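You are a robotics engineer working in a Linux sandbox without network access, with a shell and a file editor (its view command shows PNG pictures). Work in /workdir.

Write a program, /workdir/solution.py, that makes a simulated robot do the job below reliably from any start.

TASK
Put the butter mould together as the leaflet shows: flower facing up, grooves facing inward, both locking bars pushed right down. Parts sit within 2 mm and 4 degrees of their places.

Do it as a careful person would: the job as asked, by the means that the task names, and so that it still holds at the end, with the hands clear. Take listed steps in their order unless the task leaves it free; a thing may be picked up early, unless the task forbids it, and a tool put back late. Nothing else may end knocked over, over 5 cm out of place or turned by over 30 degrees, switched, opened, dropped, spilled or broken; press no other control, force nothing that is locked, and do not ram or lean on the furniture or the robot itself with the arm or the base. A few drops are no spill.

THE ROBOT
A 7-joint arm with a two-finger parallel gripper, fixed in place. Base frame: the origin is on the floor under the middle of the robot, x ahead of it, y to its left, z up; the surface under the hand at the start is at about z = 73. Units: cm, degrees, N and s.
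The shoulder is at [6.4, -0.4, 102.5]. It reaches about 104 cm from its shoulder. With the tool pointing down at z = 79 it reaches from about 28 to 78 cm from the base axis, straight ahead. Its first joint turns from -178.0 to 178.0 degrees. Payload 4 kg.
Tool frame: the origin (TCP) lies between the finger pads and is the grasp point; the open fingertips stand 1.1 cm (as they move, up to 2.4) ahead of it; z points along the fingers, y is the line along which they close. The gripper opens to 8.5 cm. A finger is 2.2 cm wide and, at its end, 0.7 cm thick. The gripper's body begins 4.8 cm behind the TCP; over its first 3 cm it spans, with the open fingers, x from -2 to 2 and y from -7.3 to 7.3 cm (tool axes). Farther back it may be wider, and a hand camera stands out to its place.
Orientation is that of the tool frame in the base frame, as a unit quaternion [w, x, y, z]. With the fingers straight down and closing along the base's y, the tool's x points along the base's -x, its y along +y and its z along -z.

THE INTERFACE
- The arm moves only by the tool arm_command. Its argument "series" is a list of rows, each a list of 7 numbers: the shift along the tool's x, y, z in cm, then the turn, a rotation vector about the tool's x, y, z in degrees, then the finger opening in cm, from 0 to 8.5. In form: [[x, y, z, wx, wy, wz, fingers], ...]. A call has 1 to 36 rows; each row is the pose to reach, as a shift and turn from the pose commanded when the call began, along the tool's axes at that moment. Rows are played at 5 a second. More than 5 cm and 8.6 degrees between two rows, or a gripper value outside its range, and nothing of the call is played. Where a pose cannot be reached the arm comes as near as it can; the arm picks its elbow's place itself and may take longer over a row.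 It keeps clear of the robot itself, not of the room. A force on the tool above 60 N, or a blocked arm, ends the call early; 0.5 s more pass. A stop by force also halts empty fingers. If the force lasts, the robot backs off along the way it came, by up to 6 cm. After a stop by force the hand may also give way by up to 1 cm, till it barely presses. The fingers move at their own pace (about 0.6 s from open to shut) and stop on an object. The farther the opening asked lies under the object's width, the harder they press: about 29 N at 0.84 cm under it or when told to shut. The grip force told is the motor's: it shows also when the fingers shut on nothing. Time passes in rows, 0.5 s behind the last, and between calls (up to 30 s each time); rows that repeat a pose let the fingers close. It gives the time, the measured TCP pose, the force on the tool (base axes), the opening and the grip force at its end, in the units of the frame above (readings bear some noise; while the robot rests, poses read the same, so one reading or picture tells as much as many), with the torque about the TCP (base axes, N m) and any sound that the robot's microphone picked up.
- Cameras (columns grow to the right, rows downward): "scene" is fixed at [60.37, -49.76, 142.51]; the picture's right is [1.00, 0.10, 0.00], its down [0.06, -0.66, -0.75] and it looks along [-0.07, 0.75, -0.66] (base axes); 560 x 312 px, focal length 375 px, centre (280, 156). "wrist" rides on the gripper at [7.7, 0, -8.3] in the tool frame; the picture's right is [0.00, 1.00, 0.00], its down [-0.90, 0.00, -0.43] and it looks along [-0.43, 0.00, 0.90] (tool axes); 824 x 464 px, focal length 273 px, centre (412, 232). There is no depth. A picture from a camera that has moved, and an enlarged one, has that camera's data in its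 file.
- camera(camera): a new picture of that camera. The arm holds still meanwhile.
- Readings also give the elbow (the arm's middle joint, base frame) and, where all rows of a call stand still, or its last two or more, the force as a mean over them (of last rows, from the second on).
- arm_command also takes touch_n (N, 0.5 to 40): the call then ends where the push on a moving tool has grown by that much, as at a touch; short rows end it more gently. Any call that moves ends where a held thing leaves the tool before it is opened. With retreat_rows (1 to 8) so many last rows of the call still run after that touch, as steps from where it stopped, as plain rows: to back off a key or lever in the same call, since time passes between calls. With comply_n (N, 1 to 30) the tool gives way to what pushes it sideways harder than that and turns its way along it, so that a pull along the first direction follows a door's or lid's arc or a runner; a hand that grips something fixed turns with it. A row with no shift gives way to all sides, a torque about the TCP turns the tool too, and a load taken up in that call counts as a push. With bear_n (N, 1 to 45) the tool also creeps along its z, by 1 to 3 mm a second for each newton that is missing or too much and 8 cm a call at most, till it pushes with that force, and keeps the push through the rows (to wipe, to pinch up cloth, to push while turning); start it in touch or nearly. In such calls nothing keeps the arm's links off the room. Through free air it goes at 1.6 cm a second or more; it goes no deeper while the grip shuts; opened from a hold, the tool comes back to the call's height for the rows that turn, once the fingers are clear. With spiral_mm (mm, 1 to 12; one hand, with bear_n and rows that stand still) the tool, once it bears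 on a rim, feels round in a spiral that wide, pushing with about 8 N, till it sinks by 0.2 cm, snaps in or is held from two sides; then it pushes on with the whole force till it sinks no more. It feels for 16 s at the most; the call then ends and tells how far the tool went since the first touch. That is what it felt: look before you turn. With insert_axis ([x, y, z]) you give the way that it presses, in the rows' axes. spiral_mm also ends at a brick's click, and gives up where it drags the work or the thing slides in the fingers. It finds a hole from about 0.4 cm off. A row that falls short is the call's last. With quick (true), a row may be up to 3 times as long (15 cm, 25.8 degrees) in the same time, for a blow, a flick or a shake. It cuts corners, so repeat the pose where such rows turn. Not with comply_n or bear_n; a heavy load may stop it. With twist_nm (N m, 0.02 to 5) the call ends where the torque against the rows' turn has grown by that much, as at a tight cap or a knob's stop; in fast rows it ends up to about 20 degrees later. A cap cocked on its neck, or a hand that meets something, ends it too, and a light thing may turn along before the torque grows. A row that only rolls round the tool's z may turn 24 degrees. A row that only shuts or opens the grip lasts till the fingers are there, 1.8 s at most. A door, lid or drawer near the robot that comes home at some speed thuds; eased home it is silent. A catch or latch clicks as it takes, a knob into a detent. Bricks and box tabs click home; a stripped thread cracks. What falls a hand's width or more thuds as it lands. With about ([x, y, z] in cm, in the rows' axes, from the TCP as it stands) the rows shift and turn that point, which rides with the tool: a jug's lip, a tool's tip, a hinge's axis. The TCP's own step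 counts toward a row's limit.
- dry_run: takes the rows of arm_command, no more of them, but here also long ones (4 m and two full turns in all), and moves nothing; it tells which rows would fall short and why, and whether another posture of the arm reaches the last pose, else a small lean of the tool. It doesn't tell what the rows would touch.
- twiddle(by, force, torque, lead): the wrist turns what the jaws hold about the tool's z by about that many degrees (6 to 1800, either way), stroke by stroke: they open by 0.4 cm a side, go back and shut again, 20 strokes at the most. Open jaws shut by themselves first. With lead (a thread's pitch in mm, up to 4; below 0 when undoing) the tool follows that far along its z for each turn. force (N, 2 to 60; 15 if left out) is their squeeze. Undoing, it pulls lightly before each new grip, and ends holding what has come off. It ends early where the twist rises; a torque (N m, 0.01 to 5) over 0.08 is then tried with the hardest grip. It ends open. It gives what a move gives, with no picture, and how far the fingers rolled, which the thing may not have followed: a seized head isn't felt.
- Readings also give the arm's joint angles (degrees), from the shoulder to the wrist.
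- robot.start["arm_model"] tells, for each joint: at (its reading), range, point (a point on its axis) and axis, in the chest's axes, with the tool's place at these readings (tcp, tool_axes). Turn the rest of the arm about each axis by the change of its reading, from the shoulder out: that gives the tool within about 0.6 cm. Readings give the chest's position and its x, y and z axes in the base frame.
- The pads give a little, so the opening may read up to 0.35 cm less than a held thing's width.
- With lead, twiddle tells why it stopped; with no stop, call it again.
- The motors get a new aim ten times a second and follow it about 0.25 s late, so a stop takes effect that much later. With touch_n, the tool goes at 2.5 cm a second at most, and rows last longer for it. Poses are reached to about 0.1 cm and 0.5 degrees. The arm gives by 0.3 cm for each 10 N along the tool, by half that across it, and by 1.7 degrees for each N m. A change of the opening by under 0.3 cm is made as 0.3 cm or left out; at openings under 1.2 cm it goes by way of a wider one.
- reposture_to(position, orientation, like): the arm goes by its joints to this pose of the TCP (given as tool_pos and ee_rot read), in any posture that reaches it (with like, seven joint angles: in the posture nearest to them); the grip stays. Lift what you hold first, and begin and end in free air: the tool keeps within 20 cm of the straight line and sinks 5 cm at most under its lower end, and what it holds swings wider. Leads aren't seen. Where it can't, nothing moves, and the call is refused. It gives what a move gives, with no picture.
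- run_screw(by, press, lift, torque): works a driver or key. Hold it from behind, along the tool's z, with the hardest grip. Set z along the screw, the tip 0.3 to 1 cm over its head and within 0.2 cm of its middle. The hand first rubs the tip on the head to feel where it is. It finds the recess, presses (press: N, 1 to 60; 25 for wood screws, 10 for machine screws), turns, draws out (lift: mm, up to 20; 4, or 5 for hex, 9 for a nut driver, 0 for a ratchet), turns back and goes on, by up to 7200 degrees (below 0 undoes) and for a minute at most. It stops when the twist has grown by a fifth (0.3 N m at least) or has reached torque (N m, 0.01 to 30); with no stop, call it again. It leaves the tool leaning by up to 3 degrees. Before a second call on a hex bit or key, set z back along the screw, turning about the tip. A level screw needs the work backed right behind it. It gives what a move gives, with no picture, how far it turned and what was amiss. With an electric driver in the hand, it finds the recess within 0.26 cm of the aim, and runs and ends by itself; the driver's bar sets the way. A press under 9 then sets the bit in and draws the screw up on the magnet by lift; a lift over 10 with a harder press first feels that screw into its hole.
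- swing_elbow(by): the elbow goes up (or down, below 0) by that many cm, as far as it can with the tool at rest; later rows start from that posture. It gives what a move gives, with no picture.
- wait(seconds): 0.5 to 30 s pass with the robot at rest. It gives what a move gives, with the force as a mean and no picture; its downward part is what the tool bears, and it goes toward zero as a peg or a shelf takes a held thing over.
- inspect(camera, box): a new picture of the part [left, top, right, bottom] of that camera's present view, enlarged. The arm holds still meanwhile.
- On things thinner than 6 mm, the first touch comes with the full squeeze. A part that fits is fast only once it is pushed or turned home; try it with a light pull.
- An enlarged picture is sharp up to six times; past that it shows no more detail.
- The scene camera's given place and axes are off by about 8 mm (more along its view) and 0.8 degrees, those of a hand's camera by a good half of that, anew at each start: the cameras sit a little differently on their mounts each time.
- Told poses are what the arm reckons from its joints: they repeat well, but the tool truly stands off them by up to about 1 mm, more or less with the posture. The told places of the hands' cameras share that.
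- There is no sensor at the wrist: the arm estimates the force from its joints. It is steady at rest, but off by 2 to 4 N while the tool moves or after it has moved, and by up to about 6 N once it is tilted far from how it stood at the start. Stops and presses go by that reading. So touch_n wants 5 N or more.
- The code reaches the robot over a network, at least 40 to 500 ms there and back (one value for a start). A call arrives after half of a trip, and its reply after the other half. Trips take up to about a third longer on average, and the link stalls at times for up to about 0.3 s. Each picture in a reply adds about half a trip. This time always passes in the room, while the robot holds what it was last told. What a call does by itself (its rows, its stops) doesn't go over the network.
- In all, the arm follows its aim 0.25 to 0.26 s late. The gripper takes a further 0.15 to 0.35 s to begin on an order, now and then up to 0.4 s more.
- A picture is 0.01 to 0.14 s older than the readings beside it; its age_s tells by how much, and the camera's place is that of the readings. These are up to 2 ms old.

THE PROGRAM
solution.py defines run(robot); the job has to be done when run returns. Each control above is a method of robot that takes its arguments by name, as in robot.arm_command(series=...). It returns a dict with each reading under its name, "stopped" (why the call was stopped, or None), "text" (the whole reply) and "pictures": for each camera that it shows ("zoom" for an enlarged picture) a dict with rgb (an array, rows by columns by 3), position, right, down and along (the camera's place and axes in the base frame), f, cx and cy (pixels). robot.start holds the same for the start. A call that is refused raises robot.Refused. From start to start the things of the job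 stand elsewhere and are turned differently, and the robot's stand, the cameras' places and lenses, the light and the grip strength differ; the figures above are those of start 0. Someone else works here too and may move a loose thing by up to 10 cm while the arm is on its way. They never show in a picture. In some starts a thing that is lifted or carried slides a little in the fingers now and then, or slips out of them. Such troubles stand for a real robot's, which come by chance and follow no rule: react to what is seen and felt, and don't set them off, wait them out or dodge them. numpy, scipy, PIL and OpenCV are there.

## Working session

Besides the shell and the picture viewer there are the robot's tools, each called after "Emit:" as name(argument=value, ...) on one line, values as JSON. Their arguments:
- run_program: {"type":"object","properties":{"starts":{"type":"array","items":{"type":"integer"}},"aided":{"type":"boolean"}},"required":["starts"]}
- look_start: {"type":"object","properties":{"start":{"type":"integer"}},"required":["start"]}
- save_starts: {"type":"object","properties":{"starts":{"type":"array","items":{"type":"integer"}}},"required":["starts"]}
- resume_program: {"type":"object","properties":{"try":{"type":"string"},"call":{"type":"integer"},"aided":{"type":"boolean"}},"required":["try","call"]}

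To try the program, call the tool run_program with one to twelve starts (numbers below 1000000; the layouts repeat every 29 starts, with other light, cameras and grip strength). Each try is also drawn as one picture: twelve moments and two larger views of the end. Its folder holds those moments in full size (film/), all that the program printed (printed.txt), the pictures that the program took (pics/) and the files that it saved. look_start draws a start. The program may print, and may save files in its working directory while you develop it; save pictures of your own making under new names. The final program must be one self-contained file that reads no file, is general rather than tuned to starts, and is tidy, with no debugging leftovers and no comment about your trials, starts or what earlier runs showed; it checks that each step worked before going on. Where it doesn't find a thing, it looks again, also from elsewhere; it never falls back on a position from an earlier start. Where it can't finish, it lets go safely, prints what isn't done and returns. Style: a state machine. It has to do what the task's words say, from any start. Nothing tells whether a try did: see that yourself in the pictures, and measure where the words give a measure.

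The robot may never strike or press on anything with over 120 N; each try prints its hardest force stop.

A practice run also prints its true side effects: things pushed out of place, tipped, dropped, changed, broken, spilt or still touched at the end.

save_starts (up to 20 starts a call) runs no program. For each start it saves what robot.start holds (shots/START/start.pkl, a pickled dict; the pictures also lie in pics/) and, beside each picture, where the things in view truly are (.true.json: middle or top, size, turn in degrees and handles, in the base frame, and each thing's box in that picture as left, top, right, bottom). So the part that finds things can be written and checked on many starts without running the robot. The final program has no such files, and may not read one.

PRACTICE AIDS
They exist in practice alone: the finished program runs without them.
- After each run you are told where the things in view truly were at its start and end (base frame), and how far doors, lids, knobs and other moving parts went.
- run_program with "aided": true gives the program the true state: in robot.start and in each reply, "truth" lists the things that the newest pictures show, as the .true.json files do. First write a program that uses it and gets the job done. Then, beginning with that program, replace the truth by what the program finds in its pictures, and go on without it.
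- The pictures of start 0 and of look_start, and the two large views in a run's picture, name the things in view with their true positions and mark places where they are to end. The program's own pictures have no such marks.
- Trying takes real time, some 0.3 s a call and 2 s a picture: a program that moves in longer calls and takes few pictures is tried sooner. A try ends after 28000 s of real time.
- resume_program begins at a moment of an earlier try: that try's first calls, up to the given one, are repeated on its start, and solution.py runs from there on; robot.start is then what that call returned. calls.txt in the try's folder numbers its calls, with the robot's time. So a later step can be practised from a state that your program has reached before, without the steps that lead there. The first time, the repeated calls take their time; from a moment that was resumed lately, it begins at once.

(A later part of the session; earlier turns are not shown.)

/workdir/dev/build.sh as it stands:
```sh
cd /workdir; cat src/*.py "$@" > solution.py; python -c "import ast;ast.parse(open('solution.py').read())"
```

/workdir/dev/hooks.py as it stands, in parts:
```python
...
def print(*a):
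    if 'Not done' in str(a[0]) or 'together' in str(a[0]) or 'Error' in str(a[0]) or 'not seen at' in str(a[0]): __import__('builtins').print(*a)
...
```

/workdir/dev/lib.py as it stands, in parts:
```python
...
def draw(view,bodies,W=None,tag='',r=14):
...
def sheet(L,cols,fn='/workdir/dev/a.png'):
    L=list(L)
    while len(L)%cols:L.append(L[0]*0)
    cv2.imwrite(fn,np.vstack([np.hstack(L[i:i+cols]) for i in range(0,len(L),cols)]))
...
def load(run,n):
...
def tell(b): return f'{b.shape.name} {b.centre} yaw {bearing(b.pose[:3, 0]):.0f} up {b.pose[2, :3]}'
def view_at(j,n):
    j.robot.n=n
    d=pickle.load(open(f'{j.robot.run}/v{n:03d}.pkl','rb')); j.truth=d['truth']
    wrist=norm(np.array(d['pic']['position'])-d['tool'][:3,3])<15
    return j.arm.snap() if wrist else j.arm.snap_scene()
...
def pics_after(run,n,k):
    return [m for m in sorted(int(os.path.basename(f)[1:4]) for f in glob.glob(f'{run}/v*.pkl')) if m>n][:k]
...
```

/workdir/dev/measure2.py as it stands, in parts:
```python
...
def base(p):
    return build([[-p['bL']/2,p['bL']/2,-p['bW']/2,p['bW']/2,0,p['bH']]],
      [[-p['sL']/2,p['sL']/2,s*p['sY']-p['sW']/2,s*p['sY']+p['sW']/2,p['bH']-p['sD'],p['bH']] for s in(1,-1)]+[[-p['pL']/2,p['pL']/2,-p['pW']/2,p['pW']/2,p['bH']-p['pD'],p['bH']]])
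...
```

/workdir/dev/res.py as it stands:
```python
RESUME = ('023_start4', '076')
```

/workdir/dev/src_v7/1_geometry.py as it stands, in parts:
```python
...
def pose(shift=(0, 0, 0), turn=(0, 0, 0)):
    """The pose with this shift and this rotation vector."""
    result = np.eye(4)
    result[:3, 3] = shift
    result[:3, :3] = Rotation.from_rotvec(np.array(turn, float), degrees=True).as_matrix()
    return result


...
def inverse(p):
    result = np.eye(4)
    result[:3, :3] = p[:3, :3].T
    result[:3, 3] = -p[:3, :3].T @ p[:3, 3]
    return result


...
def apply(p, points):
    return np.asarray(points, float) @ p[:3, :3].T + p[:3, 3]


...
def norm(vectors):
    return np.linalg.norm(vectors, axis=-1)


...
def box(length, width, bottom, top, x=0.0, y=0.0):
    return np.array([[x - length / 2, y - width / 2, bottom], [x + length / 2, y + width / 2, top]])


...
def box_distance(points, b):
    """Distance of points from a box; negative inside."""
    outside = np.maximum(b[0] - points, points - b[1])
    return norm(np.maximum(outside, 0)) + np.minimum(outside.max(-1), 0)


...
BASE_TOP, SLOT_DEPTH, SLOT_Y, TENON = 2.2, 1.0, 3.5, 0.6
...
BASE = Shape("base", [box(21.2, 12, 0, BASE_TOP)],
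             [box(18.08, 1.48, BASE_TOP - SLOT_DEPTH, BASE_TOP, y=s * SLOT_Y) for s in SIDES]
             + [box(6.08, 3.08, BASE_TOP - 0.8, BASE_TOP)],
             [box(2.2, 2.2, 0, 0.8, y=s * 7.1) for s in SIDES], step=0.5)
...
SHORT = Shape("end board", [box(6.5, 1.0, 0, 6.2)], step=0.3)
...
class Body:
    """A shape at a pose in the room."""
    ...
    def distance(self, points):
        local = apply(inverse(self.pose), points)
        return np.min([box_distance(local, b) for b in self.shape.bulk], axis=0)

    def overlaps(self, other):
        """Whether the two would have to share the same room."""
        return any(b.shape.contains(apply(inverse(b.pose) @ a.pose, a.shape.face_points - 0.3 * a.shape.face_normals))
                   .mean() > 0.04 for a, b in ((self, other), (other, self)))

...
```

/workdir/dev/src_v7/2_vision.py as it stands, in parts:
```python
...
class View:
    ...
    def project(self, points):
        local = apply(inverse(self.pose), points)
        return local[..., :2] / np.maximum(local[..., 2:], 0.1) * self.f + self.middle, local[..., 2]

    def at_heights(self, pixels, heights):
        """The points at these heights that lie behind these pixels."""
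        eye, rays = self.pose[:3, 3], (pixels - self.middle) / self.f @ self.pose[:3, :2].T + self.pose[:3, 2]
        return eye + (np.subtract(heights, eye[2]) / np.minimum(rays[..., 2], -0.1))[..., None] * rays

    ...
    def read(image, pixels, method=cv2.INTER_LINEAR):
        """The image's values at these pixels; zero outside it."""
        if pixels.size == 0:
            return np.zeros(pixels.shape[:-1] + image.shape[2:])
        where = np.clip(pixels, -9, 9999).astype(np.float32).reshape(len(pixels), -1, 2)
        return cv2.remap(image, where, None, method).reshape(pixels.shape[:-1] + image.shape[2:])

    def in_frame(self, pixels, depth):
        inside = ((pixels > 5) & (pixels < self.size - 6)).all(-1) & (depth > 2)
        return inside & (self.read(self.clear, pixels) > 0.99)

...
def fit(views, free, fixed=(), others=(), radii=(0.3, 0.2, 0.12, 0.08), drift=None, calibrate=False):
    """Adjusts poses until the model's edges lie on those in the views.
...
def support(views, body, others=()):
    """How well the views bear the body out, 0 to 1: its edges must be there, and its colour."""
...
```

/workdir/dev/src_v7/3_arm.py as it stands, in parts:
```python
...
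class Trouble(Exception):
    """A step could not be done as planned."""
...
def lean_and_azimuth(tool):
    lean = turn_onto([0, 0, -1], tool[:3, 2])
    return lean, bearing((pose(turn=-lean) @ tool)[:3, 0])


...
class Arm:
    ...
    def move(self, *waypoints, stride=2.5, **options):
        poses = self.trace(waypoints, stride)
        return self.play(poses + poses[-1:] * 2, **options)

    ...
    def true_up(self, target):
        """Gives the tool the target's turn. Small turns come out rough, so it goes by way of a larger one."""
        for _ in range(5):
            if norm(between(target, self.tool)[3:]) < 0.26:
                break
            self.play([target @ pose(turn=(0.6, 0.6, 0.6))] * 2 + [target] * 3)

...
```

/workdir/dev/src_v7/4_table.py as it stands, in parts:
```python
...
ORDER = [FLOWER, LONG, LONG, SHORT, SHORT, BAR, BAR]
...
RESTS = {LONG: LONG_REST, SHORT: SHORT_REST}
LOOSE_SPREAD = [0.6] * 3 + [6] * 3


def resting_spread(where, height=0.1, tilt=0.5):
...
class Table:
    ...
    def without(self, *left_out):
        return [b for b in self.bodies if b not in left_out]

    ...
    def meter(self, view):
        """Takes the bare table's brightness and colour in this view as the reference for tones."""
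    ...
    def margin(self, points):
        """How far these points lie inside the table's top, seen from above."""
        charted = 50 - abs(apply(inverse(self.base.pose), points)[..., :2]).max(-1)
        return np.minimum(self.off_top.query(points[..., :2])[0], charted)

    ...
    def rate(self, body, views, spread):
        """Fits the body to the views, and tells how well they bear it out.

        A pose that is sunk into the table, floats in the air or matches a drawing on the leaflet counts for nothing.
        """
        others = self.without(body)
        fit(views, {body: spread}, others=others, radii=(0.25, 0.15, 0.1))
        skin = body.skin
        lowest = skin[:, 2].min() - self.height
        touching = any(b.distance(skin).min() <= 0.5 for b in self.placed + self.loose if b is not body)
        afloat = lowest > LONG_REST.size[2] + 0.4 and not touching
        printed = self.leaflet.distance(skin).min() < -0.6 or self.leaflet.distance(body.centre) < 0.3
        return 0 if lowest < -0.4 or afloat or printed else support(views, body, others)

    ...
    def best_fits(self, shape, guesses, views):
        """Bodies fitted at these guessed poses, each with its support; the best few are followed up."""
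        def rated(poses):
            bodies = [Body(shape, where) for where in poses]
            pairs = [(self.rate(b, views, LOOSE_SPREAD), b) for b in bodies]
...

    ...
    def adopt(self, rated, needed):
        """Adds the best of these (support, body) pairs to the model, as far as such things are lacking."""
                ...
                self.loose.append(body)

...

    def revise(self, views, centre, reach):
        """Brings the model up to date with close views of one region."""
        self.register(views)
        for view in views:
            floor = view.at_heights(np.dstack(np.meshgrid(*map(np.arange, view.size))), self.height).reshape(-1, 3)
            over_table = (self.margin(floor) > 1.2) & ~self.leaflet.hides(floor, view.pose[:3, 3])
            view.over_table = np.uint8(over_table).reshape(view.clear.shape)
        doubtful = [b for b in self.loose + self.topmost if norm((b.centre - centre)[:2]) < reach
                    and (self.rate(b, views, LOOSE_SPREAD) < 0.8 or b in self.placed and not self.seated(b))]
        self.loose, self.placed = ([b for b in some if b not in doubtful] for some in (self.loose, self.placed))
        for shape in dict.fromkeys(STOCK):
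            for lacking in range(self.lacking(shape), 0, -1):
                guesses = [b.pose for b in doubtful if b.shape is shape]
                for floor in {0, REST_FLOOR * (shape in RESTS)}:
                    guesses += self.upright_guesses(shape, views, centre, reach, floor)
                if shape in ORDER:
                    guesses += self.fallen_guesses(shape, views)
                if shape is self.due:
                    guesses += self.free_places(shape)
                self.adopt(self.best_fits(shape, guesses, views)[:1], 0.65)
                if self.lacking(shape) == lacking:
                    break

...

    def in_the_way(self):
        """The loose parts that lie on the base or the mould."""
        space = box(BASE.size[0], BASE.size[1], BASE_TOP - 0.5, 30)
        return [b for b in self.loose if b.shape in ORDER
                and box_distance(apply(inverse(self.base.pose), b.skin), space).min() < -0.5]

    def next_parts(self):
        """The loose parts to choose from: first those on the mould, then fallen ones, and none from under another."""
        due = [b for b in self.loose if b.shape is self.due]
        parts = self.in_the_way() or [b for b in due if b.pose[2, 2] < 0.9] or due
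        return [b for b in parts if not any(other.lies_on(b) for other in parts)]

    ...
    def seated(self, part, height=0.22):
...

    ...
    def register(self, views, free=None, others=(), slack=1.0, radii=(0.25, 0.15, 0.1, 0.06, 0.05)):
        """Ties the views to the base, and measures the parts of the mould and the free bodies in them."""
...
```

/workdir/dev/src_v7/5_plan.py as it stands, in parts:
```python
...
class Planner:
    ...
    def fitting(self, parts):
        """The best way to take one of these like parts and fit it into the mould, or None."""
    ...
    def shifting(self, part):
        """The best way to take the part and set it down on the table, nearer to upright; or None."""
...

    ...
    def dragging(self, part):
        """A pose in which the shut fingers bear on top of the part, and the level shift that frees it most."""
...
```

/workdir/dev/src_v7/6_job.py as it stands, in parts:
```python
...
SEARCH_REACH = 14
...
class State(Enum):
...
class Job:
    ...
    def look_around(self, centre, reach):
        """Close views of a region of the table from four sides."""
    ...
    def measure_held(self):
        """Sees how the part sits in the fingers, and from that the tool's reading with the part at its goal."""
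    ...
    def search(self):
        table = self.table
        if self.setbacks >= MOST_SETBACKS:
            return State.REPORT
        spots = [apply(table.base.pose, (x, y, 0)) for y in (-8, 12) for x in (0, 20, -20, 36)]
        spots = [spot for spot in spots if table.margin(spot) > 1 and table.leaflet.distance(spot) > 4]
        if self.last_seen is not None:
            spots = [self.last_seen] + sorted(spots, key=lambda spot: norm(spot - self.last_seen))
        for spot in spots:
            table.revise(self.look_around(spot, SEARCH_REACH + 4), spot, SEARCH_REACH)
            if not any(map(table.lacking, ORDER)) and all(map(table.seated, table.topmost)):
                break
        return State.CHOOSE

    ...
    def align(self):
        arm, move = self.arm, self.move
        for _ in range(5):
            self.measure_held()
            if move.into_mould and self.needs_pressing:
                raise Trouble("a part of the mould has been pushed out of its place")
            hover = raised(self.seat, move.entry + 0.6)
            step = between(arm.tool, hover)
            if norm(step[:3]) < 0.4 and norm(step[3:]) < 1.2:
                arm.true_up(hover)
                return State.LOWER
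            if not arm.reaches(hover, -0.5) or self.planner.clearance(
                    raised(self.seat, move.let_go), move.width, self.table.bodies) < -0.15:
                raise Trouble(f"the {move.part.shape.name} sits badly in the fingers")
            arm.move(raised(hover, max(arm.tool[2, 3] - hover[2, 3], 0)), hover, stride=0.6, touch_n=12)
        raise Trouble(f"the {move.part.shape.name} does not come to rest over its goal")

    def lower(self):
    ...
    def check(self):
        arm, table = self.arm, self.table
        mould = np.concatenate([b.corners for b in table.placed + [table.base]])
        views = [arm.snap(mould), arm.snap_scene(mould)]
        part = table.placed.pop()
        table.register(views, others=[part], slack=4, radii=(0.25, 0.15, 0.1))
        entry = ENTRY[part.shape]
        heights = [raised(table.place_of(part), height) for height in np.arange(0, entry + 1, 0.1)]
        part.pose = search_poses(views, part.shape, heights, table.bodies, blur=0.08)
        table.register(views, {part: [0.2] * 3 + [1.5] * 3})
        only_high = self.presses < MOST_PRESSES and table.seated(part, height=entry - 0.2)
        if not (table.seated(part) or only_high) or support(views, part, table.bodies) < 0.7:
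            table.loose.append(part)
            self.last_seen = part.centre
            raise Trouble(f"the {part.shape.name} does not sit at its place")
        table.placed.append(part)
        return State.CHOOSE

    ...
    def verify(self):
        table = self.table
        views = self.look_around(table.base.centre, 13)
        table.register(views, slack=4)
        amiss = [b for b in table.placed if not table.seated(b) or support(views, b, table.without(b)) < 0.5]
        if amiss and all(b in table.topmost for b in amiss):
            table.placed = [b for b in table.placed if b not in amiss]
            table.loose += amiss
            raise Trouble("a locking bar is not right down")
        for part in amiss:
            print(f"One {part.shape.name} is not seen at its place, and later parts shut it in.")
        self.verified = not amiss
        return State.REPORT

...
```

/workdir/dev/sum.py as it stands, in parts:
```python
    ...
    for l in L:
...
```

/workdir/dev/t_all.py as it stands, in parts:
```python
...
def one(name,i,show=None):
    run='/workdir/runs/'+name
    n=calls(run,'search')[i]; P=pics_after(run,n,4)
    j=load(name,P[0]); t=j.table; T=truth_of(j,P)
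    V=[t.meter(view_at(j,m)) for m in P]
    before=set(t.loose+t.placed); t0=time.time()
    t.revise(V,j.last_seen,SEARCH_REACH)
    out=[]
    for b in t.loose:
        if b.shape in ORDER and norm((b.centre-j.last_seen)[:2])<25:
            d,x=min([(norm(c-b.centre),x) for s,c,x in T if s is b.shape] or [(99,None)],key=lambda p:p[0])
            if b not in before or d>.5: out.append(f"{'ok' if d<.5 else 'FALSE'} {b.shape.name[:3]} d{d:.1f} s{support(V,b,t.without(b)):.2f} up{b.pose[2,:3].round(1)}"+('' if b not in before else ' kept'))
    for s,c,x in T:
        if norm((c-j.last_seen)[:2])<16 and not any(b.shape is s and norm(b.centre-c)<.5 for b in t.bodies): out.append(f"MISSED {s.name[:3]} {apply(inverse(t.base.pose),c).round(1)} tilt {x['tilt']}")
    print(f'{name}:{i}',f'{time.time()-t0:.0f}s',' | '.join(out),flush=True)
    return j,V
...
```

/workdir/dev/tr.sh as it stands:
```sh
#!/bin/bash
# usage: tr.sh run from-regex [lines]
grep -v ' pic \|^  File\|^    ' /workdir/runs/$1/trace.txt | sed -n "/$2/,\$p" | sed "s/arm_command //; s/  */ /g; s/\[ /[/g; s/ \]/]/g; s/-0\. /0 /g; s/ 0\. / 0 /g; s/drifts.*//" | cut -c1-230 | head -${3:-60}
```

```bash
cd /workdir && export OMP_NUM_THREADS=1 OPENBLAS_NUM_THREADS=1; python - <<'E'
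def sub(p,a,b,n=1):
    s=open(p).read(); assert s.count(a)==n,(p,a,s.count(a))
    open(p,'w').write(s.replace(a,b))
g,v,a,t,pl,j=[f'/workdir/src/{n}.py' for n in('1_geometry','2_vision','3_arm','4_table','5_plan','6_job')]
sub(t,"LOOSE_SPREAD = [0.6] * 3 + [6] * 3\n","LOOSE_SPREAD = [0.6] * 3 + [6] * 3\nSURE, LIKELY = 0.85, 0.65  # support in the pictures at which a part counts as found\n")
sub(t,'''    def revise(self, views, centre, reach):
        """Brings the model up to date with close views of one region."""''','''    def revise(self, views, centre, reach, needed):
        """Brings the model up to date with close views of one region.

        An empty joint has many of its part's edges, so a part counts as sitting in one only when that is sure.
        """''')
sub(t,"""                self.adopt(self.best_fits(shape, guesses, views)[:1], 0.65)
""","""                rated = [(value, b) for value, b in self.best_fits(shape, guesses, views)
                         if value > SURE or not (shape is self.due and self.seated(b))]
                self.adopt(rated[:1], needed if shape in ORDER else LIKELY)
""")
sub(j,"""        for spot in spots:
            table.revise(self.look_around(spot, SEARCH_REACH + 4), spot, SEARCH_REACH)
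""","""        for needed, spot in itertools.product((SURE, LIKELY), spots):
            table.revise(self.look_around(spot, SEARCH_REACH + 4), spot, SEARCH_REACH, needed)
""")
sub(j,"support(views, part, table.bodies) < 0.7:","support(views, part, table.bodies) < 0.75:")
sub(j,"support(views, b, table.without(b)) < 0.5]","support(views, b, table.without(b)) < 0.8]")
E
sed -i 's/t.revise(V,j.last_seen,SEARCH_REACH)/t.revise(V,j.last_seen,SEARCH_REACH,SURE)/' dev/t_all.py
bash dev/tr.sh 027_start71 "fit long board lean 58" 26 | cut -c1-190; echo; bash dev/tr.sh 027_start63 "shift end board" 26 | cut -c1-190 | tail -18
```

```text
 fit long board lean 58 32 w 1.4 open 3.4 goal [0 -3.5 1.2 0 0. 0.] rolls -87 -59
APPROACH long board
 #101 n=20 [-0.96 -0.38 10.8 -30.69 39.63 63.04 3.4] -> [72.25, 4.96, 95.19] F [-3.3, -1.2, 0.4] gap 3.37 t 243.6 
 #102 swing_elbow n=1 [0 0 0 0 0 0 0] {'by': 15.011644093172237} -> [72.25, 4.95, 95.22] F [-1.3, -3.1, 0.4] gap 3.37 t 246.8 [36.8, 52.8, 19.3, 70.5, 49.1, 63.2, -110.7] 
 seen [-0.06 0.02 0.04 0.12 0.07 -0.05]
GRASP long board
 #104 n=14 [-10.18 0.05 6.28 0.1 0.07 -0.24 3.4] {'touch_n': 10} -> [72.13, 4.99, 83.16] F [-1.3, -2.7, -0.8] gap 3.37 t 252.7 
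 #105 n=6 [0. 0 0. 0 0. 0 0.2] -> [72.14, 4.99, 83.18] F [-2.0, -3.0, -0.5] gap 1.4 t 255.0 
 #106 n=7 [2.54 0.01 -1.59 0 0 0 0.2] -> [72.1, 4.99, 86.21] F [-0.1, -2.4, -2.6] gap 1.4 t 257.0 
CARRY long board
 #107 n=19 [-14.53 -0.71 -21.99 3.95 -89.42 -16.54 0.2] -> [59.45, 28.07, 85.53] F [-1.1, 0.3, -4.2] gap 1.4 t 261.4 
ALIGN long board
 held change [-1.15 -0.04 -0.1 -0.52 -5.04 0.33] sup [0.91, 0.88] 
 #110 n=10 [2.88 -0.03 1.35 0.77 -4.93 -0.09 0.2] {'touch_n': 12} -> [60.65, 26.93, 82.83] F [-1.4, 1.3, -2.8] gap 1.4 t 265.1 
 held change [0.48 -0.03 -0.4 -0.54 -6.83 -0.02] sup [0.81, 0.0] 
 #113 n=4 [0.25 0.04 -0.26 0.45 -6.78 -0.23 0.2] {'touch_n': 12} -> [60.93, 26.59, 82.92] F [-1.6, 1.2, -3.9] gap 1.4 t 267.2 
 held change [-0.08 0.01 0.25 0.34 2.27 0.08] sup [0.95, 0.0] 
 #116 n=4 [-0.07 0.17 -0.01 -0.34 2.27 0.13 0.2] {'touch_n': 12} -> [60.75, 26.5, 82.99] F [0.0, 1.6, -5.3] gap 1.4 t 269.4 
 held change [0.14 -0.01 0.02 -0.35 -3.05 -0.03] sup [0.9, 0.0] 
 #119 n=4 [0.28 0.12 -0.1 0.41 -3.06 -0.09 0.2] {'touch_n': 12} -> [60.88, 26.25, 82.95] F [-2.4, 1.4, -0.5] gap 1.4 t 271.5 
 held change [-0.12 0.02 -0.17 0.17 1.87 -0.09] sup [0.87, 0.0] 
 #122 n=4 [-0.23 -0.28 0.14 -0.14 1.72 -0.01 0.2] {'touch_n': 12} -> [60.85, 26.62, 82.92] F [0.4, 0.2, -5.2] gap 1.4 t 273.6 
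!the long board does not come to rest over its goal
RECOVER long board
 #123 n=7 [-2.04 -0.05 -2.2 0 0 0. 0.2] -> [60.85, 26.62, 85.88] F [1.1, 1.3, -3.6] gap 1.4 t 275.6 
 #124 n=28 [8.81 0.21 9.48 0 0 0 0.2] {'touch_n': 6} -> [60.92, 26.63, 81.83] F [0.9, -1.8, -3.0] gap 1.4 t 280.7 stopped in row 10: the force on the tool changed by as much 

CARRY end board
 #119 n=21 [4.45 7.76 3.27 12.06 -86.51 -42.98 5.3] -> [64.11, 10.76, 80.26] F [-0.6, 0.6, -1.4] gap 6.54 t 271.1 
ALIGN end board
 held change [-0.14 -0.03 -0.01 1.36 0.07 0.12] sup [1.0, 1.0] 
 #122 n=8 [1.24 -0.04 2.34 0.21 1.49 0.07 5.3] {'touch_n': 12} -> [64.06, 10.72, 77.66] F [0.9, 0.3, 0.9] gap 6.54 t 274.7 
 held change [0. -0.1 0.01 -6.25 0.06 0.11] sup [0.94, 0.0] 
 #125 n=4 [0.31 -0.04 -0.03 0.19 -6.3 0.11 5.3] {'touch_n': 12} -> [64.2, 11.0, 77.5] F [0.0, 0.3, -0.5] gap 6.54 t 277.6 
 held change [0 0.11 0 6.31 -0.09 -0.03] sup [0.9, 1.0] 
 #128 n=4 [-0.35 0.02 0.04 -0.13 6.4 -0.03 5.3] {'touch_n': 12} -> [64.02, 10.72, 77.61] F [-2.1, 0.3, -0.3] gap 6.54 t 280.4 
 held change [0.01 -0.08 0.01 -5.54 0.05 0.16] sup [0.94, 0.0] 
 #131 n=4 [0.34 -0.01 0.01 0.2 -5.61 0.15 5.3] {'touch_n': 12} -> [64.16, 11.02, 77.53] F [0.4, -2.0, 0.2] gap 6.54 t 283.1 
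 held change [0.04 0.28 -0.18 -3.77 0.05 -0.05] sup [0.89, 0.0] 
!the end board sits badly in the fingers
RECOVER end board
 #134 n=11 [2.48 0 3.7 0 0 0. 5.3] {'touch_n': 6} -> [64.16, 11.01, 76.99] F [1.2, -0.5, 0.8] gap 6.54 t 286.5 stopped in row 3: the force on the tool changed by as much a 
RELEASE end board
 #135 n=6 [0. 0 0. 0 0. 0 7.3] -> [64.16, 11.02, 76.99] F [1.2, -0.5, 0.6] gap 7.33 t 288.7 
 #136 n=12 [-4.32 0 -6.45 0 0 0. 7.3] -> [64.19, 10.97, 84.74] F [-1.1, -1.5, -2.9] gap 7.33 t 291.8 
```

```bash
cd /workdir && export OMP_NUM_THREADS=1 OPENBLAS_NUM_THREADS=1; python - <<'E'
def sub(p,a,b,n=1):
    s=open(p).read(); assert s.count(a)==n,(p,a,s.count(a))
    open(p,'w').write(s.replace(a,b))
j='/workdir/src/6_job.py'
sub(j,"        for _ in range(5):\n            self.measure_held()\n","        for _ in range(4 if move.into_mould else 1):\n            self.measure_held()\n")
sub(j,"""                arm.true_up(hover)
                return State.LOWER
""","""                break
""")
sub(j,"""        raise Trouble(f"the {move.part.shape.name} does not come to rest over its goal")
""","""        arm.true_up(hover)
        return State.LOWER
""")
E
sed -n '/def align/,/def release/p' src/6_job.py | head -22; tail -12 dev/t_all.py; timeout 550 python dev/t_all.py 026 027 2>&1 | cut -c1-170
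```

```text
    def align(self):
        arm, move = self.arm, self.move
        for _ in range(4 if move.into_mould else 1):
            self.measure_held()
            if move.into_mould and self.needs_pressing:
                raise Trouble("a part of the mould has been pushed out of its place")
            hover = raised(self.seat, move.entry + 0.6)
            step = between(arm.tool, hover)
            if norm(step[:3]) < 0.4 and norm(step[3:]) < 1.2:
                break
            if not arm.reaches(hover, -0.5) or self.planner.clearance(
                    raised(self.seat, move.let_go), move.width, self.table.bodies) < -0.15:
                raise Trouble(f"the {move.part.shape.name} sits badly in the fingers")
            arm.move(raised(hover, max(arm.tool[2, 3] - hover[2, 3], 0)), hover, stride=0.6, touch_n=12)
        arm.true_up(hover)
        return State.LOWER

    def lower(self):
        arm, move = self.arm, self.move
        seat = arm.unturned(self.seat, inverse(move.grip)[:3, 3])
        bottom = raised(seat, move.let_go - (0.1 if move.into_mould else 0.25))
        # A part that is deep in its grooves is never drawn out again: it would take the long boards along.
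if __name__=='__main__':
    A=[a for a in sys.argv[1:] if a[0]!='-']; C=list(cases(A))
    if '-d' in sys.argv:
        L=[]
        for c in C:
            j,V=one(*c); L+=[draw(V[k],j.table.without(j.table.leaflet),int(os.environ.get('W',700)),tag=f'{c}') for k in eval(os.environ.get('K','0,2'))]
        sheet(L,int(os.environ.get('C',2)))
    else:
        import multiprocessing as mp
        def f(c): one(*c)
        cv2.setNumThreads(1)
        with mp.Pool(2) as p: p.map(f,C,1)
026_start103:0 6s ok flo d0.1 s1.00 up[ 0. -0.  1.]
026_start103:2 1s 
026_start103:1 15s ok lon d0.1 s1.00 up[0.1 1.  0.1] | ok flo d0.1 s0.96 up[-0. -0.  1.]
026_start105:1 2s 
026_start105:2 2s 
026_start105:3 2s 
026_start105:4 2s 
026_start105:0 14s ok lon d0.1 s0.99 up[-0.  1.  0.] | ok loc d0.1 s0.99 up[-0. -0.  1.]
026_start105:5 2s 
026_start105:6 2s 
026_start105:7 2s 
026_start105:8 2s 
026_start105:9 2s 
026_start105:10 2s 
026_start105:11 1s 
026_start111:1 2s 
026_start111:0 6s ok loc d0.2 s0.99 up[-0. -0.  1.]
027_start61:1 1s 
027_start63:0 10s ok lon d0.1 s1.00 up[ 0. -0.  1.]
027_start63:1 6s ok end d0.1 s1.00 up[-0. -1. -0.]
027_start61:0 23s ok lon d0.2 s0.97 up[-0.   0.1  1. ] | ok lon d0.2 s0.98 up[-0.   0.1  1. ] | ok end d0.2 s0.98 up[-0.7  0.2  0.7]
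027_start63:2 5s ok end d0.1 s0.99 up[0. 0. 1.]
027_start65:0 5s ok flo d0.1 s0.97 up[ 0. -0.  1.]
027_start65:1 10s ok lon d0.1 s0.99 up[0. 0. 1.]
027_start65:3 1s 
027_start65:4 7s ok end d0.2 s0.96 up[ 0.7 -0.3  0.7]
027_start65:2 26s ok lon d0.1 s0.98 up[-0.   0.1  1. ] | ok lon d0.1 s0.96 up[0.  0.1 1. ] | ok end d0.1 s0.96 up[-0.7  0.4  0.6]
027_start69:0 11s ok lon d0.1 s0.99 up[-0.  1. -0.]
027_start69:1 2s 
027_start71:1 1s 
027_start71:2 2s 
027_start71:0 15s FALSE loc d2.2 s0.45 up[ 0. -0.  1.] kept | MISSED lon [ 1.  -9.   2.2] tilt 78
027_start71:3 11s 
027_start76:1 1s 
027_start76:0 6s ok flo d0.1 s0.97 up[ 0.  0. -1.]
027_start76:2 6s ok loc d0.1 s0.99 up[-0.  -0.9  0.4]
027_start76:4 1s 
027_start76:5 1s 
027_start76:3 6s ok loc d0.2 s0.99 up[-0.  1.  0.]
027_start85:0 9s ok lon d0.1 s0.99 up[-0. -0.  1.]
027_start85:1 9s ok lon d0.0 s0.99 up[0. 0. 1.]
```

```bash
cd /workdir && python - <<'E'
def sub(p,a,b,n=1):
    s=open(p).read(); assert s.count(a)==n,(p,a,s.count(a))
    open(p,'w').write(s.replace(a,b))
j='/workdir/src/6_job.py'
sub(j,"""< 1.2:
                break
""","""< 1.2:
                arm.true_up(hover)
                break
""")
sub(j,"""        arm.true_up(hover)
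        return State.LOWER
""","""        return State.LOWER
""")
E
echo "RESUME = ('027_start71', '142_search')" > dev/res.py; bash dev/build.sh dev/hooks.py dev/res.py; grep -n "FORCED" -B3 -A6 runs/027_start71/trace.txt | tail -10 | cut -c1-80; sed -n 141,144p runs/027_start71/calls.txt
```

```text
236-CARRY end board
237-  #140 arm_command n=14 [  4.03 -23.92  -7.83  -0.03  -0.28   3.08   2.01]  
238-  #141 arm_command n=5 [0. 0. 0. 0. 0. 0. 0.]  -> [57.28, 35.42, 90.22] F [0
239:!FORCED at row 9 of 14
240-!the part slipped out of the fingers
241-RECOVER end board
242-  #142 arm_command n=7 [ 0.02  0.   -5.21  0.   -0.   -0.    0.  ]  -> [57.2
243-UNTWIST end board
244-SEARCH end board
245-  #143 arm_command n=10 [ -5.19 -10.17 -10.47 -18.83  12.66  -6.79   8.5 ]  
141 318.7 s arm_command
142 320.7 s arm_command
143 324.1 s arm_command
144 324.1 s inspect
```

Emit:
resume_program(try="027_start71", call=142, aided=true)

```text
start 71: the program ran to its end; ended at 3965 s after 1293 calls; force stops 0; side effects: none; picture: runs/028_start71/film.png
truly, at the start (base frame, cm): carved flower block middle [84.4, 5.6, 74.1], turned -59.0 degrees; long grooved board middle [36.6, 44.0, 77.4], turned -125.0 degrees; short end board middle [72.7, 16.7, 76.9], turned -41.0 degrees; dark locking bar middle [44.0, 29.3, 74.5], turned -155.0 degrees; long grooved board middle [41.5, 40.6, 77.4], turned 55.0 degrees; short end board middle [77.3, 12.7, 76.9], turned -41.0 degrees; dark locking bar middle [59.1, 14.7, 74.5], turned -21.0 degrees; slotted side rest middle [39.1, 42.3, 74.2], turned -35.0 degrees
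truly, at the end (base frame, cm): carved flower block middle [61.2, 31.5, 75.7], turned -45.0 degrees; long grooved board middle [63.6, 34.0, 77.8], turned 135.0 degrees; short end board middle [51.7, 50.6, 73.7], turned -35.0 degrees; dark locking bar middle [43.6, 29.1, 74.5], turned -162.0 degrees; long grooved board middle [58.7, 29.0, 77.8], turned -45.0 degrees; short end board middle [77.3, 12.8, 76.9], turned -41.0 degrees; dark locking bar middle [58.7, 12.6, 74.5], turned -24.0 degrees; leaflet middle [75.5, 43.0, 86.3], turned -35.0 degrees; slotted side rest middle [39.1, 42.3, 74.2], turned -35.0 degrees; slotted end rest middle [75.0, 14.7, 74.2], turned -41.0 degrees
Not done: end board, end board, locking bar, locking bar
```

```bash
cd /workdir && bash dev/build.sh; python dev/sum.py 028 | cut -c1-600; grep -E "found|  fit|  shift|^!" runs/028_start71/trace.txt | sed 's/  */ /g' | cut -c1-150 | head -12; ls runs/028_start71 | grep -E "^s.*(search|choose|drag)" | head -8 | tr '\n' ' '
```

```text
028_start71 sea |~end41/45 [fingers did not close on end board] rec sea |~end [end board is not where it was] rec sea |end [fingers did not close on end board] rec sea |~end [fingers did not close on end board] rec sea [arm stopped on its way: fell short] rec sea dra sea |~end43/45 [end board is not where it was] rec sea |~end [fingers did not close on end board] rec sea |~end16/15 [end board is not where it was] rec sea |~end14/0 [end board is not where it was] rec sea |~end11/15 [end board is not where it was] rec sea |~end43/45 [fingers did not close on end board] rec sea |end9/8 [end board
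 found end board [57.27 35.17 78.7 ] yaw 64 up [ 1. -0.02 0.07] sup 0.72
 shift end board lean 41 45 w 1.0 open 3.0 goal [ 27. -12. 0.04 -0.09 0.05 164.91] rolls 17 94
!the fingers did not close on the end board
 found end board [57.34 35.41 78.49] yaw 57 up [-1. 0.01 0.07] sup 0.73
 shift end board lean 4 0 w 1.0 open 3.0 goal [ 35.99 -12.8 3.3 -119.31 15.83 119.17] rolls 12 120
!the end board is not where it was
 found end board [57.19 35.12 78.13] yaw 45 up [-0.06 -0.02 1. ] sup 0.74
 fit end board lean 4 0 w 1.0 open 3.0 goal [-5.46 0.03 2.2 -0. -0. 90.7 ] rolls 10 11
!the fingers did not close on the end board
 found end board [57.46 35.3 78.66] yaw 20 up [-1. -0.03 0.07] sup 0.74
 shift end board lean 4 0 w 1.0 open 3.0 goal [ 35.99 -12.8 3.3 -119.31 15.83 119.17] rolls 11 120
!the fingers did not close on the end board
s1035_choose.pkl s1035_drag.pkl s1040_search.pkl s1099_choose.pkl s1106_search.pkl s1164_choose.pkl s1167_search.pkl s1226_choose.pkl 
```

```bash
cd /workdir && export OMP_NUM_THREADS=1 OPENBLAS_NUM_THREADS=1; cat > dev/t_s.py <<'E'
exec(open('/workdir/dev/lib.py').read())
run='/workdir/runs/028_start71'; P=pics_after(run,143,36); L=[]
for k in range(0,len(P),4):
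    j=load('028_start71',P[k]); t=j.table; V=[t.meter(view_at(j,m)) for m in P[k:k+4]]
    c=V[0].at_heights(V[0].size/2,[76])[0]
    true=np.array([51.7,50.6,73.7]); vis=[int(v.in_frame(*v.project(true[None]))[0]) for v in V]
    print(k//4,apply(inverse(t.base.pose),c).round(),vis)
    if sum(vis)>=3 and not L:
        t.register(V); best=None
        for yaw in range(0,180,10):
            R=pose(turn=(0,0,yaw))@pose(turn=(90,0,0)); b=Body(SHORT,pose(true-apply(R,SHORT.centre))@R)
            fit(V,{b:LOOSE_SPREAD},others=t.bodies,radii=(.4,.25,.15,.1)); s=support(V,b,t.bodies)
            if best is None or s>best[0]: best=(s,b)
        s,b=best; print(' true fit',s,tell(b),'leaflet',t.leaflet.distance(b.skin).min(),t.leaflet.distance(b.centre),'rate',t.rate(b,V,LOOSE_SPREAD),'overlaps',[o.shape.name for o in t.bodies if b.overlaps(o)],'margin',t.margin(b.centre))
        L=[draw(v,t.bodies+[b],640) for v in V]
sheet(L,2)
E
python dev/t_s.py
```

```text
0 [-11.   1.   3.] [1, 1, 1, 1]
 true fit 0.999379912557502 end board [51.65 50.57 73.69] yaw 33 up [0.03 1.   0.03] leaflet -1.3431638026783155 2.7815050982484344 rate 0 overlaps [] margin 8.31444014503987
1 [-5. -7.  3.] [1, 1, 1, 1]
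2 [-26.  -8.   3.] [1, 1, 1, 1]
3 [17. -5.  3.] [0, 1, 1, 0]
4 [35. -4.  3.] [0, 0, 0, 0]
5 [33. 15.  3.] [0, 0, 0, 0]
6 [-11.   1.   3.] [1, 1, 1, 1]
7 [-5.  5.  3.] [1, 1, 1, 1]
8 [-5.  2.  3.] [1, 1, 1, 1]
```

View /workdir/dev/a.png

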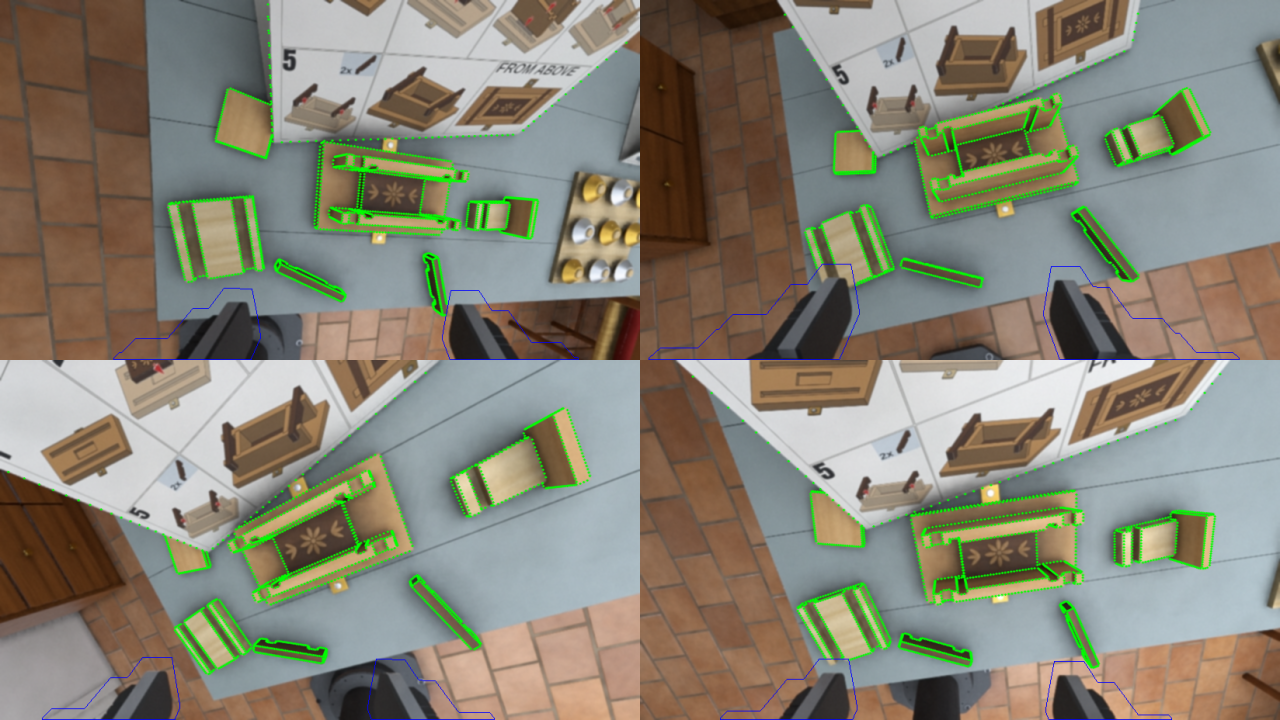

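```bash
cd /workdir && export OMP_NUM_THREADS=1 OPENBLAS_NUM_THREADS=1; python - <<'E'
def sub(p,a,b,n=1):
    s=open(p).read(); assert s.count(a)==n,(p,a,s.count(a))
    open(p,'w').write(s.replace(a,b))
t='/workdir/src/4_table.py'
sub(t,"printed = self.leaflet.distance(skin).min() < -0.6 or","printed = (self.leaflet.distance(skin) < -0.6).mean() > 0.15 or")
sub(t,"        An empty joint has many of its part's edges, so a part counts as sitting in one only when that is sure.\n","        An empty joint has many of its part's edges, so a part counts as found on the mould only when that is sure.\n")
sub(t,"if value > SURE or not (shape is self.due and self.seated(b))]","if value > SURE or not self.over_base(b)]")
sub(t,'''    def in_the_way(self):
        """The loose parts that lie on the base or the mould."""
        space = box(BASE.size[0], BASE.size[1], BASE_TOP - 0.5, 30)
        return [b for b in self.loose if b.shape in ORDER
                and box_distance(apply(inverse(self.base.pose), b.skin), space).min() < -0.5]
''','''    def over_base(self, body):
        """Whether the body lies on the base or the mould, if only in part."""
        space = box(BASE.size[0], BASE.size[1], BASE_TOP - 0.5, 30)
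        return box_distance(apply(inverse(self.base.pose), body.skin), space).min() < -0.5
''')
sub(t,"parts = self.in_the_way() or [b","in_the_way = [b for b in self.loose if b.shape in ORDER and self.over_base(b)]\n        parts = in_the_way or [b")
E
grep -n in_the_way src/*.py dev/*.py | grep -v final_v1; cat > dev/t_s.py <<'E'
exec(open('/workdir/dev/lib.py').read())
run='/workdir/runs/028_start71'; P=pics_after(run,143,12)
for k in range(0,len(P),4):
    j=load('028_start71',P[k]); t=j.table; V=[t.meter(view_at(j,m)) for m in P[k:k+4]]
    c=[j.last_seen,apply(t.base.pose,(0,-8,0)),apply(t.base.pose,(-20,-8,0))][k//4]
    t.revise(V,c,SEARCH_REACH,SURE); B=[b for b in t.loose if b.shape is SHORT]
    print([(tell(b),round((t.leaflet.distance(b.skin)<-.6).mean(),2)) for b in B])
    if len(B)==2:
        b=t.next_parts()[0]; Pl=j.planner; o=[]
        for _ in range(5):
            mv=Pl.fitting([b]) or Pl.shifting(b)
            if mv:
                o.append(('fit' if mv.into_mould else 'shift')+f"{norm(lean_and_azimuth(mv.pick)[0]):.0f}"); b.pose=mv.goal
                if mv.into_mould: break
            else:
                try: tool,sh=Pl.dragging(b)
                except Trouble: o.append('STUCK');break
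                o.append(f'drag{sh@t.base.pose[:3,:3]}'); b.pose=pose(sh)@b.pose
        print(o); break
E
python dev/t_s.py
```

```text
src/4_table.py:269:        in_the_way = [b for b in self.loose if b.shape in ORDER and self.over_base(b)]
src/4_table.py:270:        parts = in_the_way or [b for b in due if b.pose[2, 2] < 0.9] or due
[('end board [77.31 12.82 76.82] yaw 49 up [-0. -0.  1.]', np.float64(0.0)), ('end board [51.65 50.57 73.68] yaw -147 up [-0.02 -1.    0.03]', np.float64(0.05))]
['drag[-3.63 -1.69 -0.  ]', 'drag[-0.77  2.9  -0.  ]', 'drag[ 0.77 -2.9   0.  ]', 'drag[-0.78 -2.9   0.  ]', 'shift32']
```

```bash
cd /workdir && rm -rf dev/src_v8 && cp -r src dev/src_v8 && bash dev/build.sh dev/hooks.py dev/res.py
```

```text
(no output)
```

Emit:
resume_program(try="027_start71", call=142, aided=true)

```text
start 71: the program ran to its end; ended at 758 s after 177 calls; force stops 2, the hardest at 60 N; side effects: none; picture: runs/029_start71/film.png
truly, at the start (base frame, cm): carved flower block middle [84.4, 5.6, 74.1], turned -59.0 degrees; long grooved board middle [36.6, 44.0, 77.4], turned -125.0 degrees; short end board middle [72.7, 16.7, 76.9], turned -41.0 degrees; dark locking bar middle [44.0, 29.3, 74.5], turned -155.0 degrees; long grooved board middle [41.5, 40.6, 77.4], turned 55.0 degrees; short end board middle [77.3, 12.7, 76.9], turned -41.0 degrees; dark locking bar middle [59.1, 14.7, 74.5], turned -21.0 degrees; slotted side rest middle [39.1, 42.3, 74.2], turned -35.0 degrees
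truly, at the end (base frame, cm): carved flower block middle [61.1, 31.5, 75.7], turned -45.0 degrees; long grooved board middle [63.6, 34.0, 77.8], turned 135.0 degrees; short end board middle [88.8, 12.0, 73.5], turned 101.0 degrees; dark locking bar middle [43.6, 29.1, 74.5], turned -162.0 degrees; long grooved board middle [58.7, 29.0, 77.8], turned -45.0 degrees; short end board middle [77.3, 12.6, 76.9], turned -41.0 degrees; dark locking bar middle [58.7, 12.6, 74.5], turned -24.0 degrees; gold cone disc middle [96.3, 3.3, 76.0], turned -45.0 degrees; slotted end rest middle [75.1, 14.6, 74.2], turned -41.0 degrees; silver cone disc middle [90.2, -2.9, 76.0], turned -45.0 degrees; silver cone disc middle [102.5, -2.9, 76.0], turned -45.0 degrees; gold cone disc middle [84.0, -9.1, 76.0], turned -45.0 degrees; gold cone disc middle [96.3, -9.1, 76.0], turned -45.0 degrees; pegged draining board middle [96.3, -9.1, 75.0], turned -45.0 degrees; silver cone disc middle [90.2, -15.2, 76.0], turned -45.0 degrees; gold cone disc middle [108.6, -9.1, 76.0], turned -45.0 degrees
Not done: end board, end board, locking bar, locking bar
```

```bash
cd /workdir && bash dev/build.sh; python dev/sum.py 029 | cut -c1-600
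```

```text
029_start71 sea dra sea dra sea |~end46/45 [arm stopped on its way: fell short] rec sea dra sea dra sea dra sea dra sea [arm stopped on its way: fell short] rec sea [arm stopped on its way: fell short] rec sea dra sea dra sea dra sea dra sea
```

```bash
cd /workdir && grep -E "found|  fit|  shift|^!" runs/029_start71/trace.txt | sed 's/  */ /g' | cut -c1-130 | head -20; bash dev/tr.sh 029_start71 "shift end board" 18 | cut -c1-200; grep -n "60 N\|force on the tool rose\|above" runs/029_start71/trace.txt | cut -c1-200 | head -4
```

```text
 found end board [51.65 50.55 73.7 ] yaw -147 up [-0.02 -1. 0.04] sup 1.0
 found end board [51.63 51.2 73.68] yaw 31 up [ 0.03 -1. -0.05] sup 1.0
 found end board [51.31 54.77 73.56] yaw 23 up [ 0.02 -1. -0.01] sup 1.0
 shift end board lean 46 45 w 6.2 open 8.2 goal [ 29.2 9. 3.27 58.16 75.62 -58.16] rolls -40 126
!the arm stopped on its way: fell short
 found end board [71.84 22.58 74.85] yaw -156 up [0.33 0.94 0.07] sup 0.99
 found end board [73.68 23.45 73.49] yaw -154 up [0.01 1. 0.02] sup 1.0
 found end board [78.22 22.59 73.44] yaw -155 up [-0.02 1. -0.01] sup 1.0
!the arm stopped on its way: fell short
!the arm stopped on its way: fell short
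 found end board [85.83 16.67 73.41] yaw 43 up [ 0.02 -1. -0. ] sup 1.0
 found end board [87.31 9.53 73.35] yaw 48 up [ 0.01 -1. -0.01] sup 1.0
 shift end board lean 46 45 w 6.2 open 8.2 goal [29.2 9. 3.27 58.16 75.62 -58.16] rolls -40 126
APPROACH end board
 #186 n=16 [-3.46 -0.55 26.72 -13.97 36. 22.91 8.2] -> [49.21, 53.81, 78.58] F [-1.9, -3.3, -2.2] gap 8.24 t 447.9 
 #187 swing_elbow n=1 [0 0 0 0 0 0 0] {'by': 6.17898367441812} -> [49.23, 53.81, 78.61] F [-2.5, -2.5, -3.3] gap 8.24 t 452.0 [71.7, 54.8, 14.0, 94.9, -78.0, -19.1, 39.7] 
 seen [0.02 0.14 0.07 -0.27 -0.04 -0.03]
GRASP end board
 #189 n=6 [-2.54 -0.15 2.44 -0.27 -0.01 -0.18 8.2] {'touch_n': 10} -> [49.18, 53.99, 75.1] F [-0.8, -2.2, -2.1] gap 8.24 t 454.5 
 #190 n=6 [0. 0 0. 0 0. 0 5.] -> [49.18, 53.99, 75.13] F [-0.5, -2.2, -0.7] gap 6.19 t 456.8 
 #191 n=17 [6.48 0.1 -6.24 0 0 0 5.] -> [49.15, 53.95, 84.04] F [-0.5, -1.1, -3.5] gap 6.19 t 460.8 
CARRY end board
 #192 n=35 [10.03 49.63 14.72 1.84 -47.58 -134.61 5.] -> [65.99, 28.45, 89.63] F [-1.9, -2.1, -2.7] gap 6.19 t 465.4 
!the arm stopped on its way: fell short
RECOVER end board
 #193 n=36 [1.77 -10.69 12.65 0 0. 0 5.] {'touch_n': 6} -> [66.05, 28.37, 87.51] F [-1.7, -2.2, -0.1] gap 6.19 t 467.3 stopped in row 7: the force on the tool changed by as much a 
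RELEASE end board
 #194 n=6 [0. 0 0. 0 0. 0 7.] -> [65.95, 28.44, 87.52] F [-2.2, -2.0, -0.5] gap 7.07 t 469.5 
 #195 n=12 [-1.04 0 -7.45 0 0. 0 7.] -> [61.15, 27.88, 93.3] F [-0.6, -1.9, -1.5] gap 7.07 t 472.4 
SEARCH end board
```

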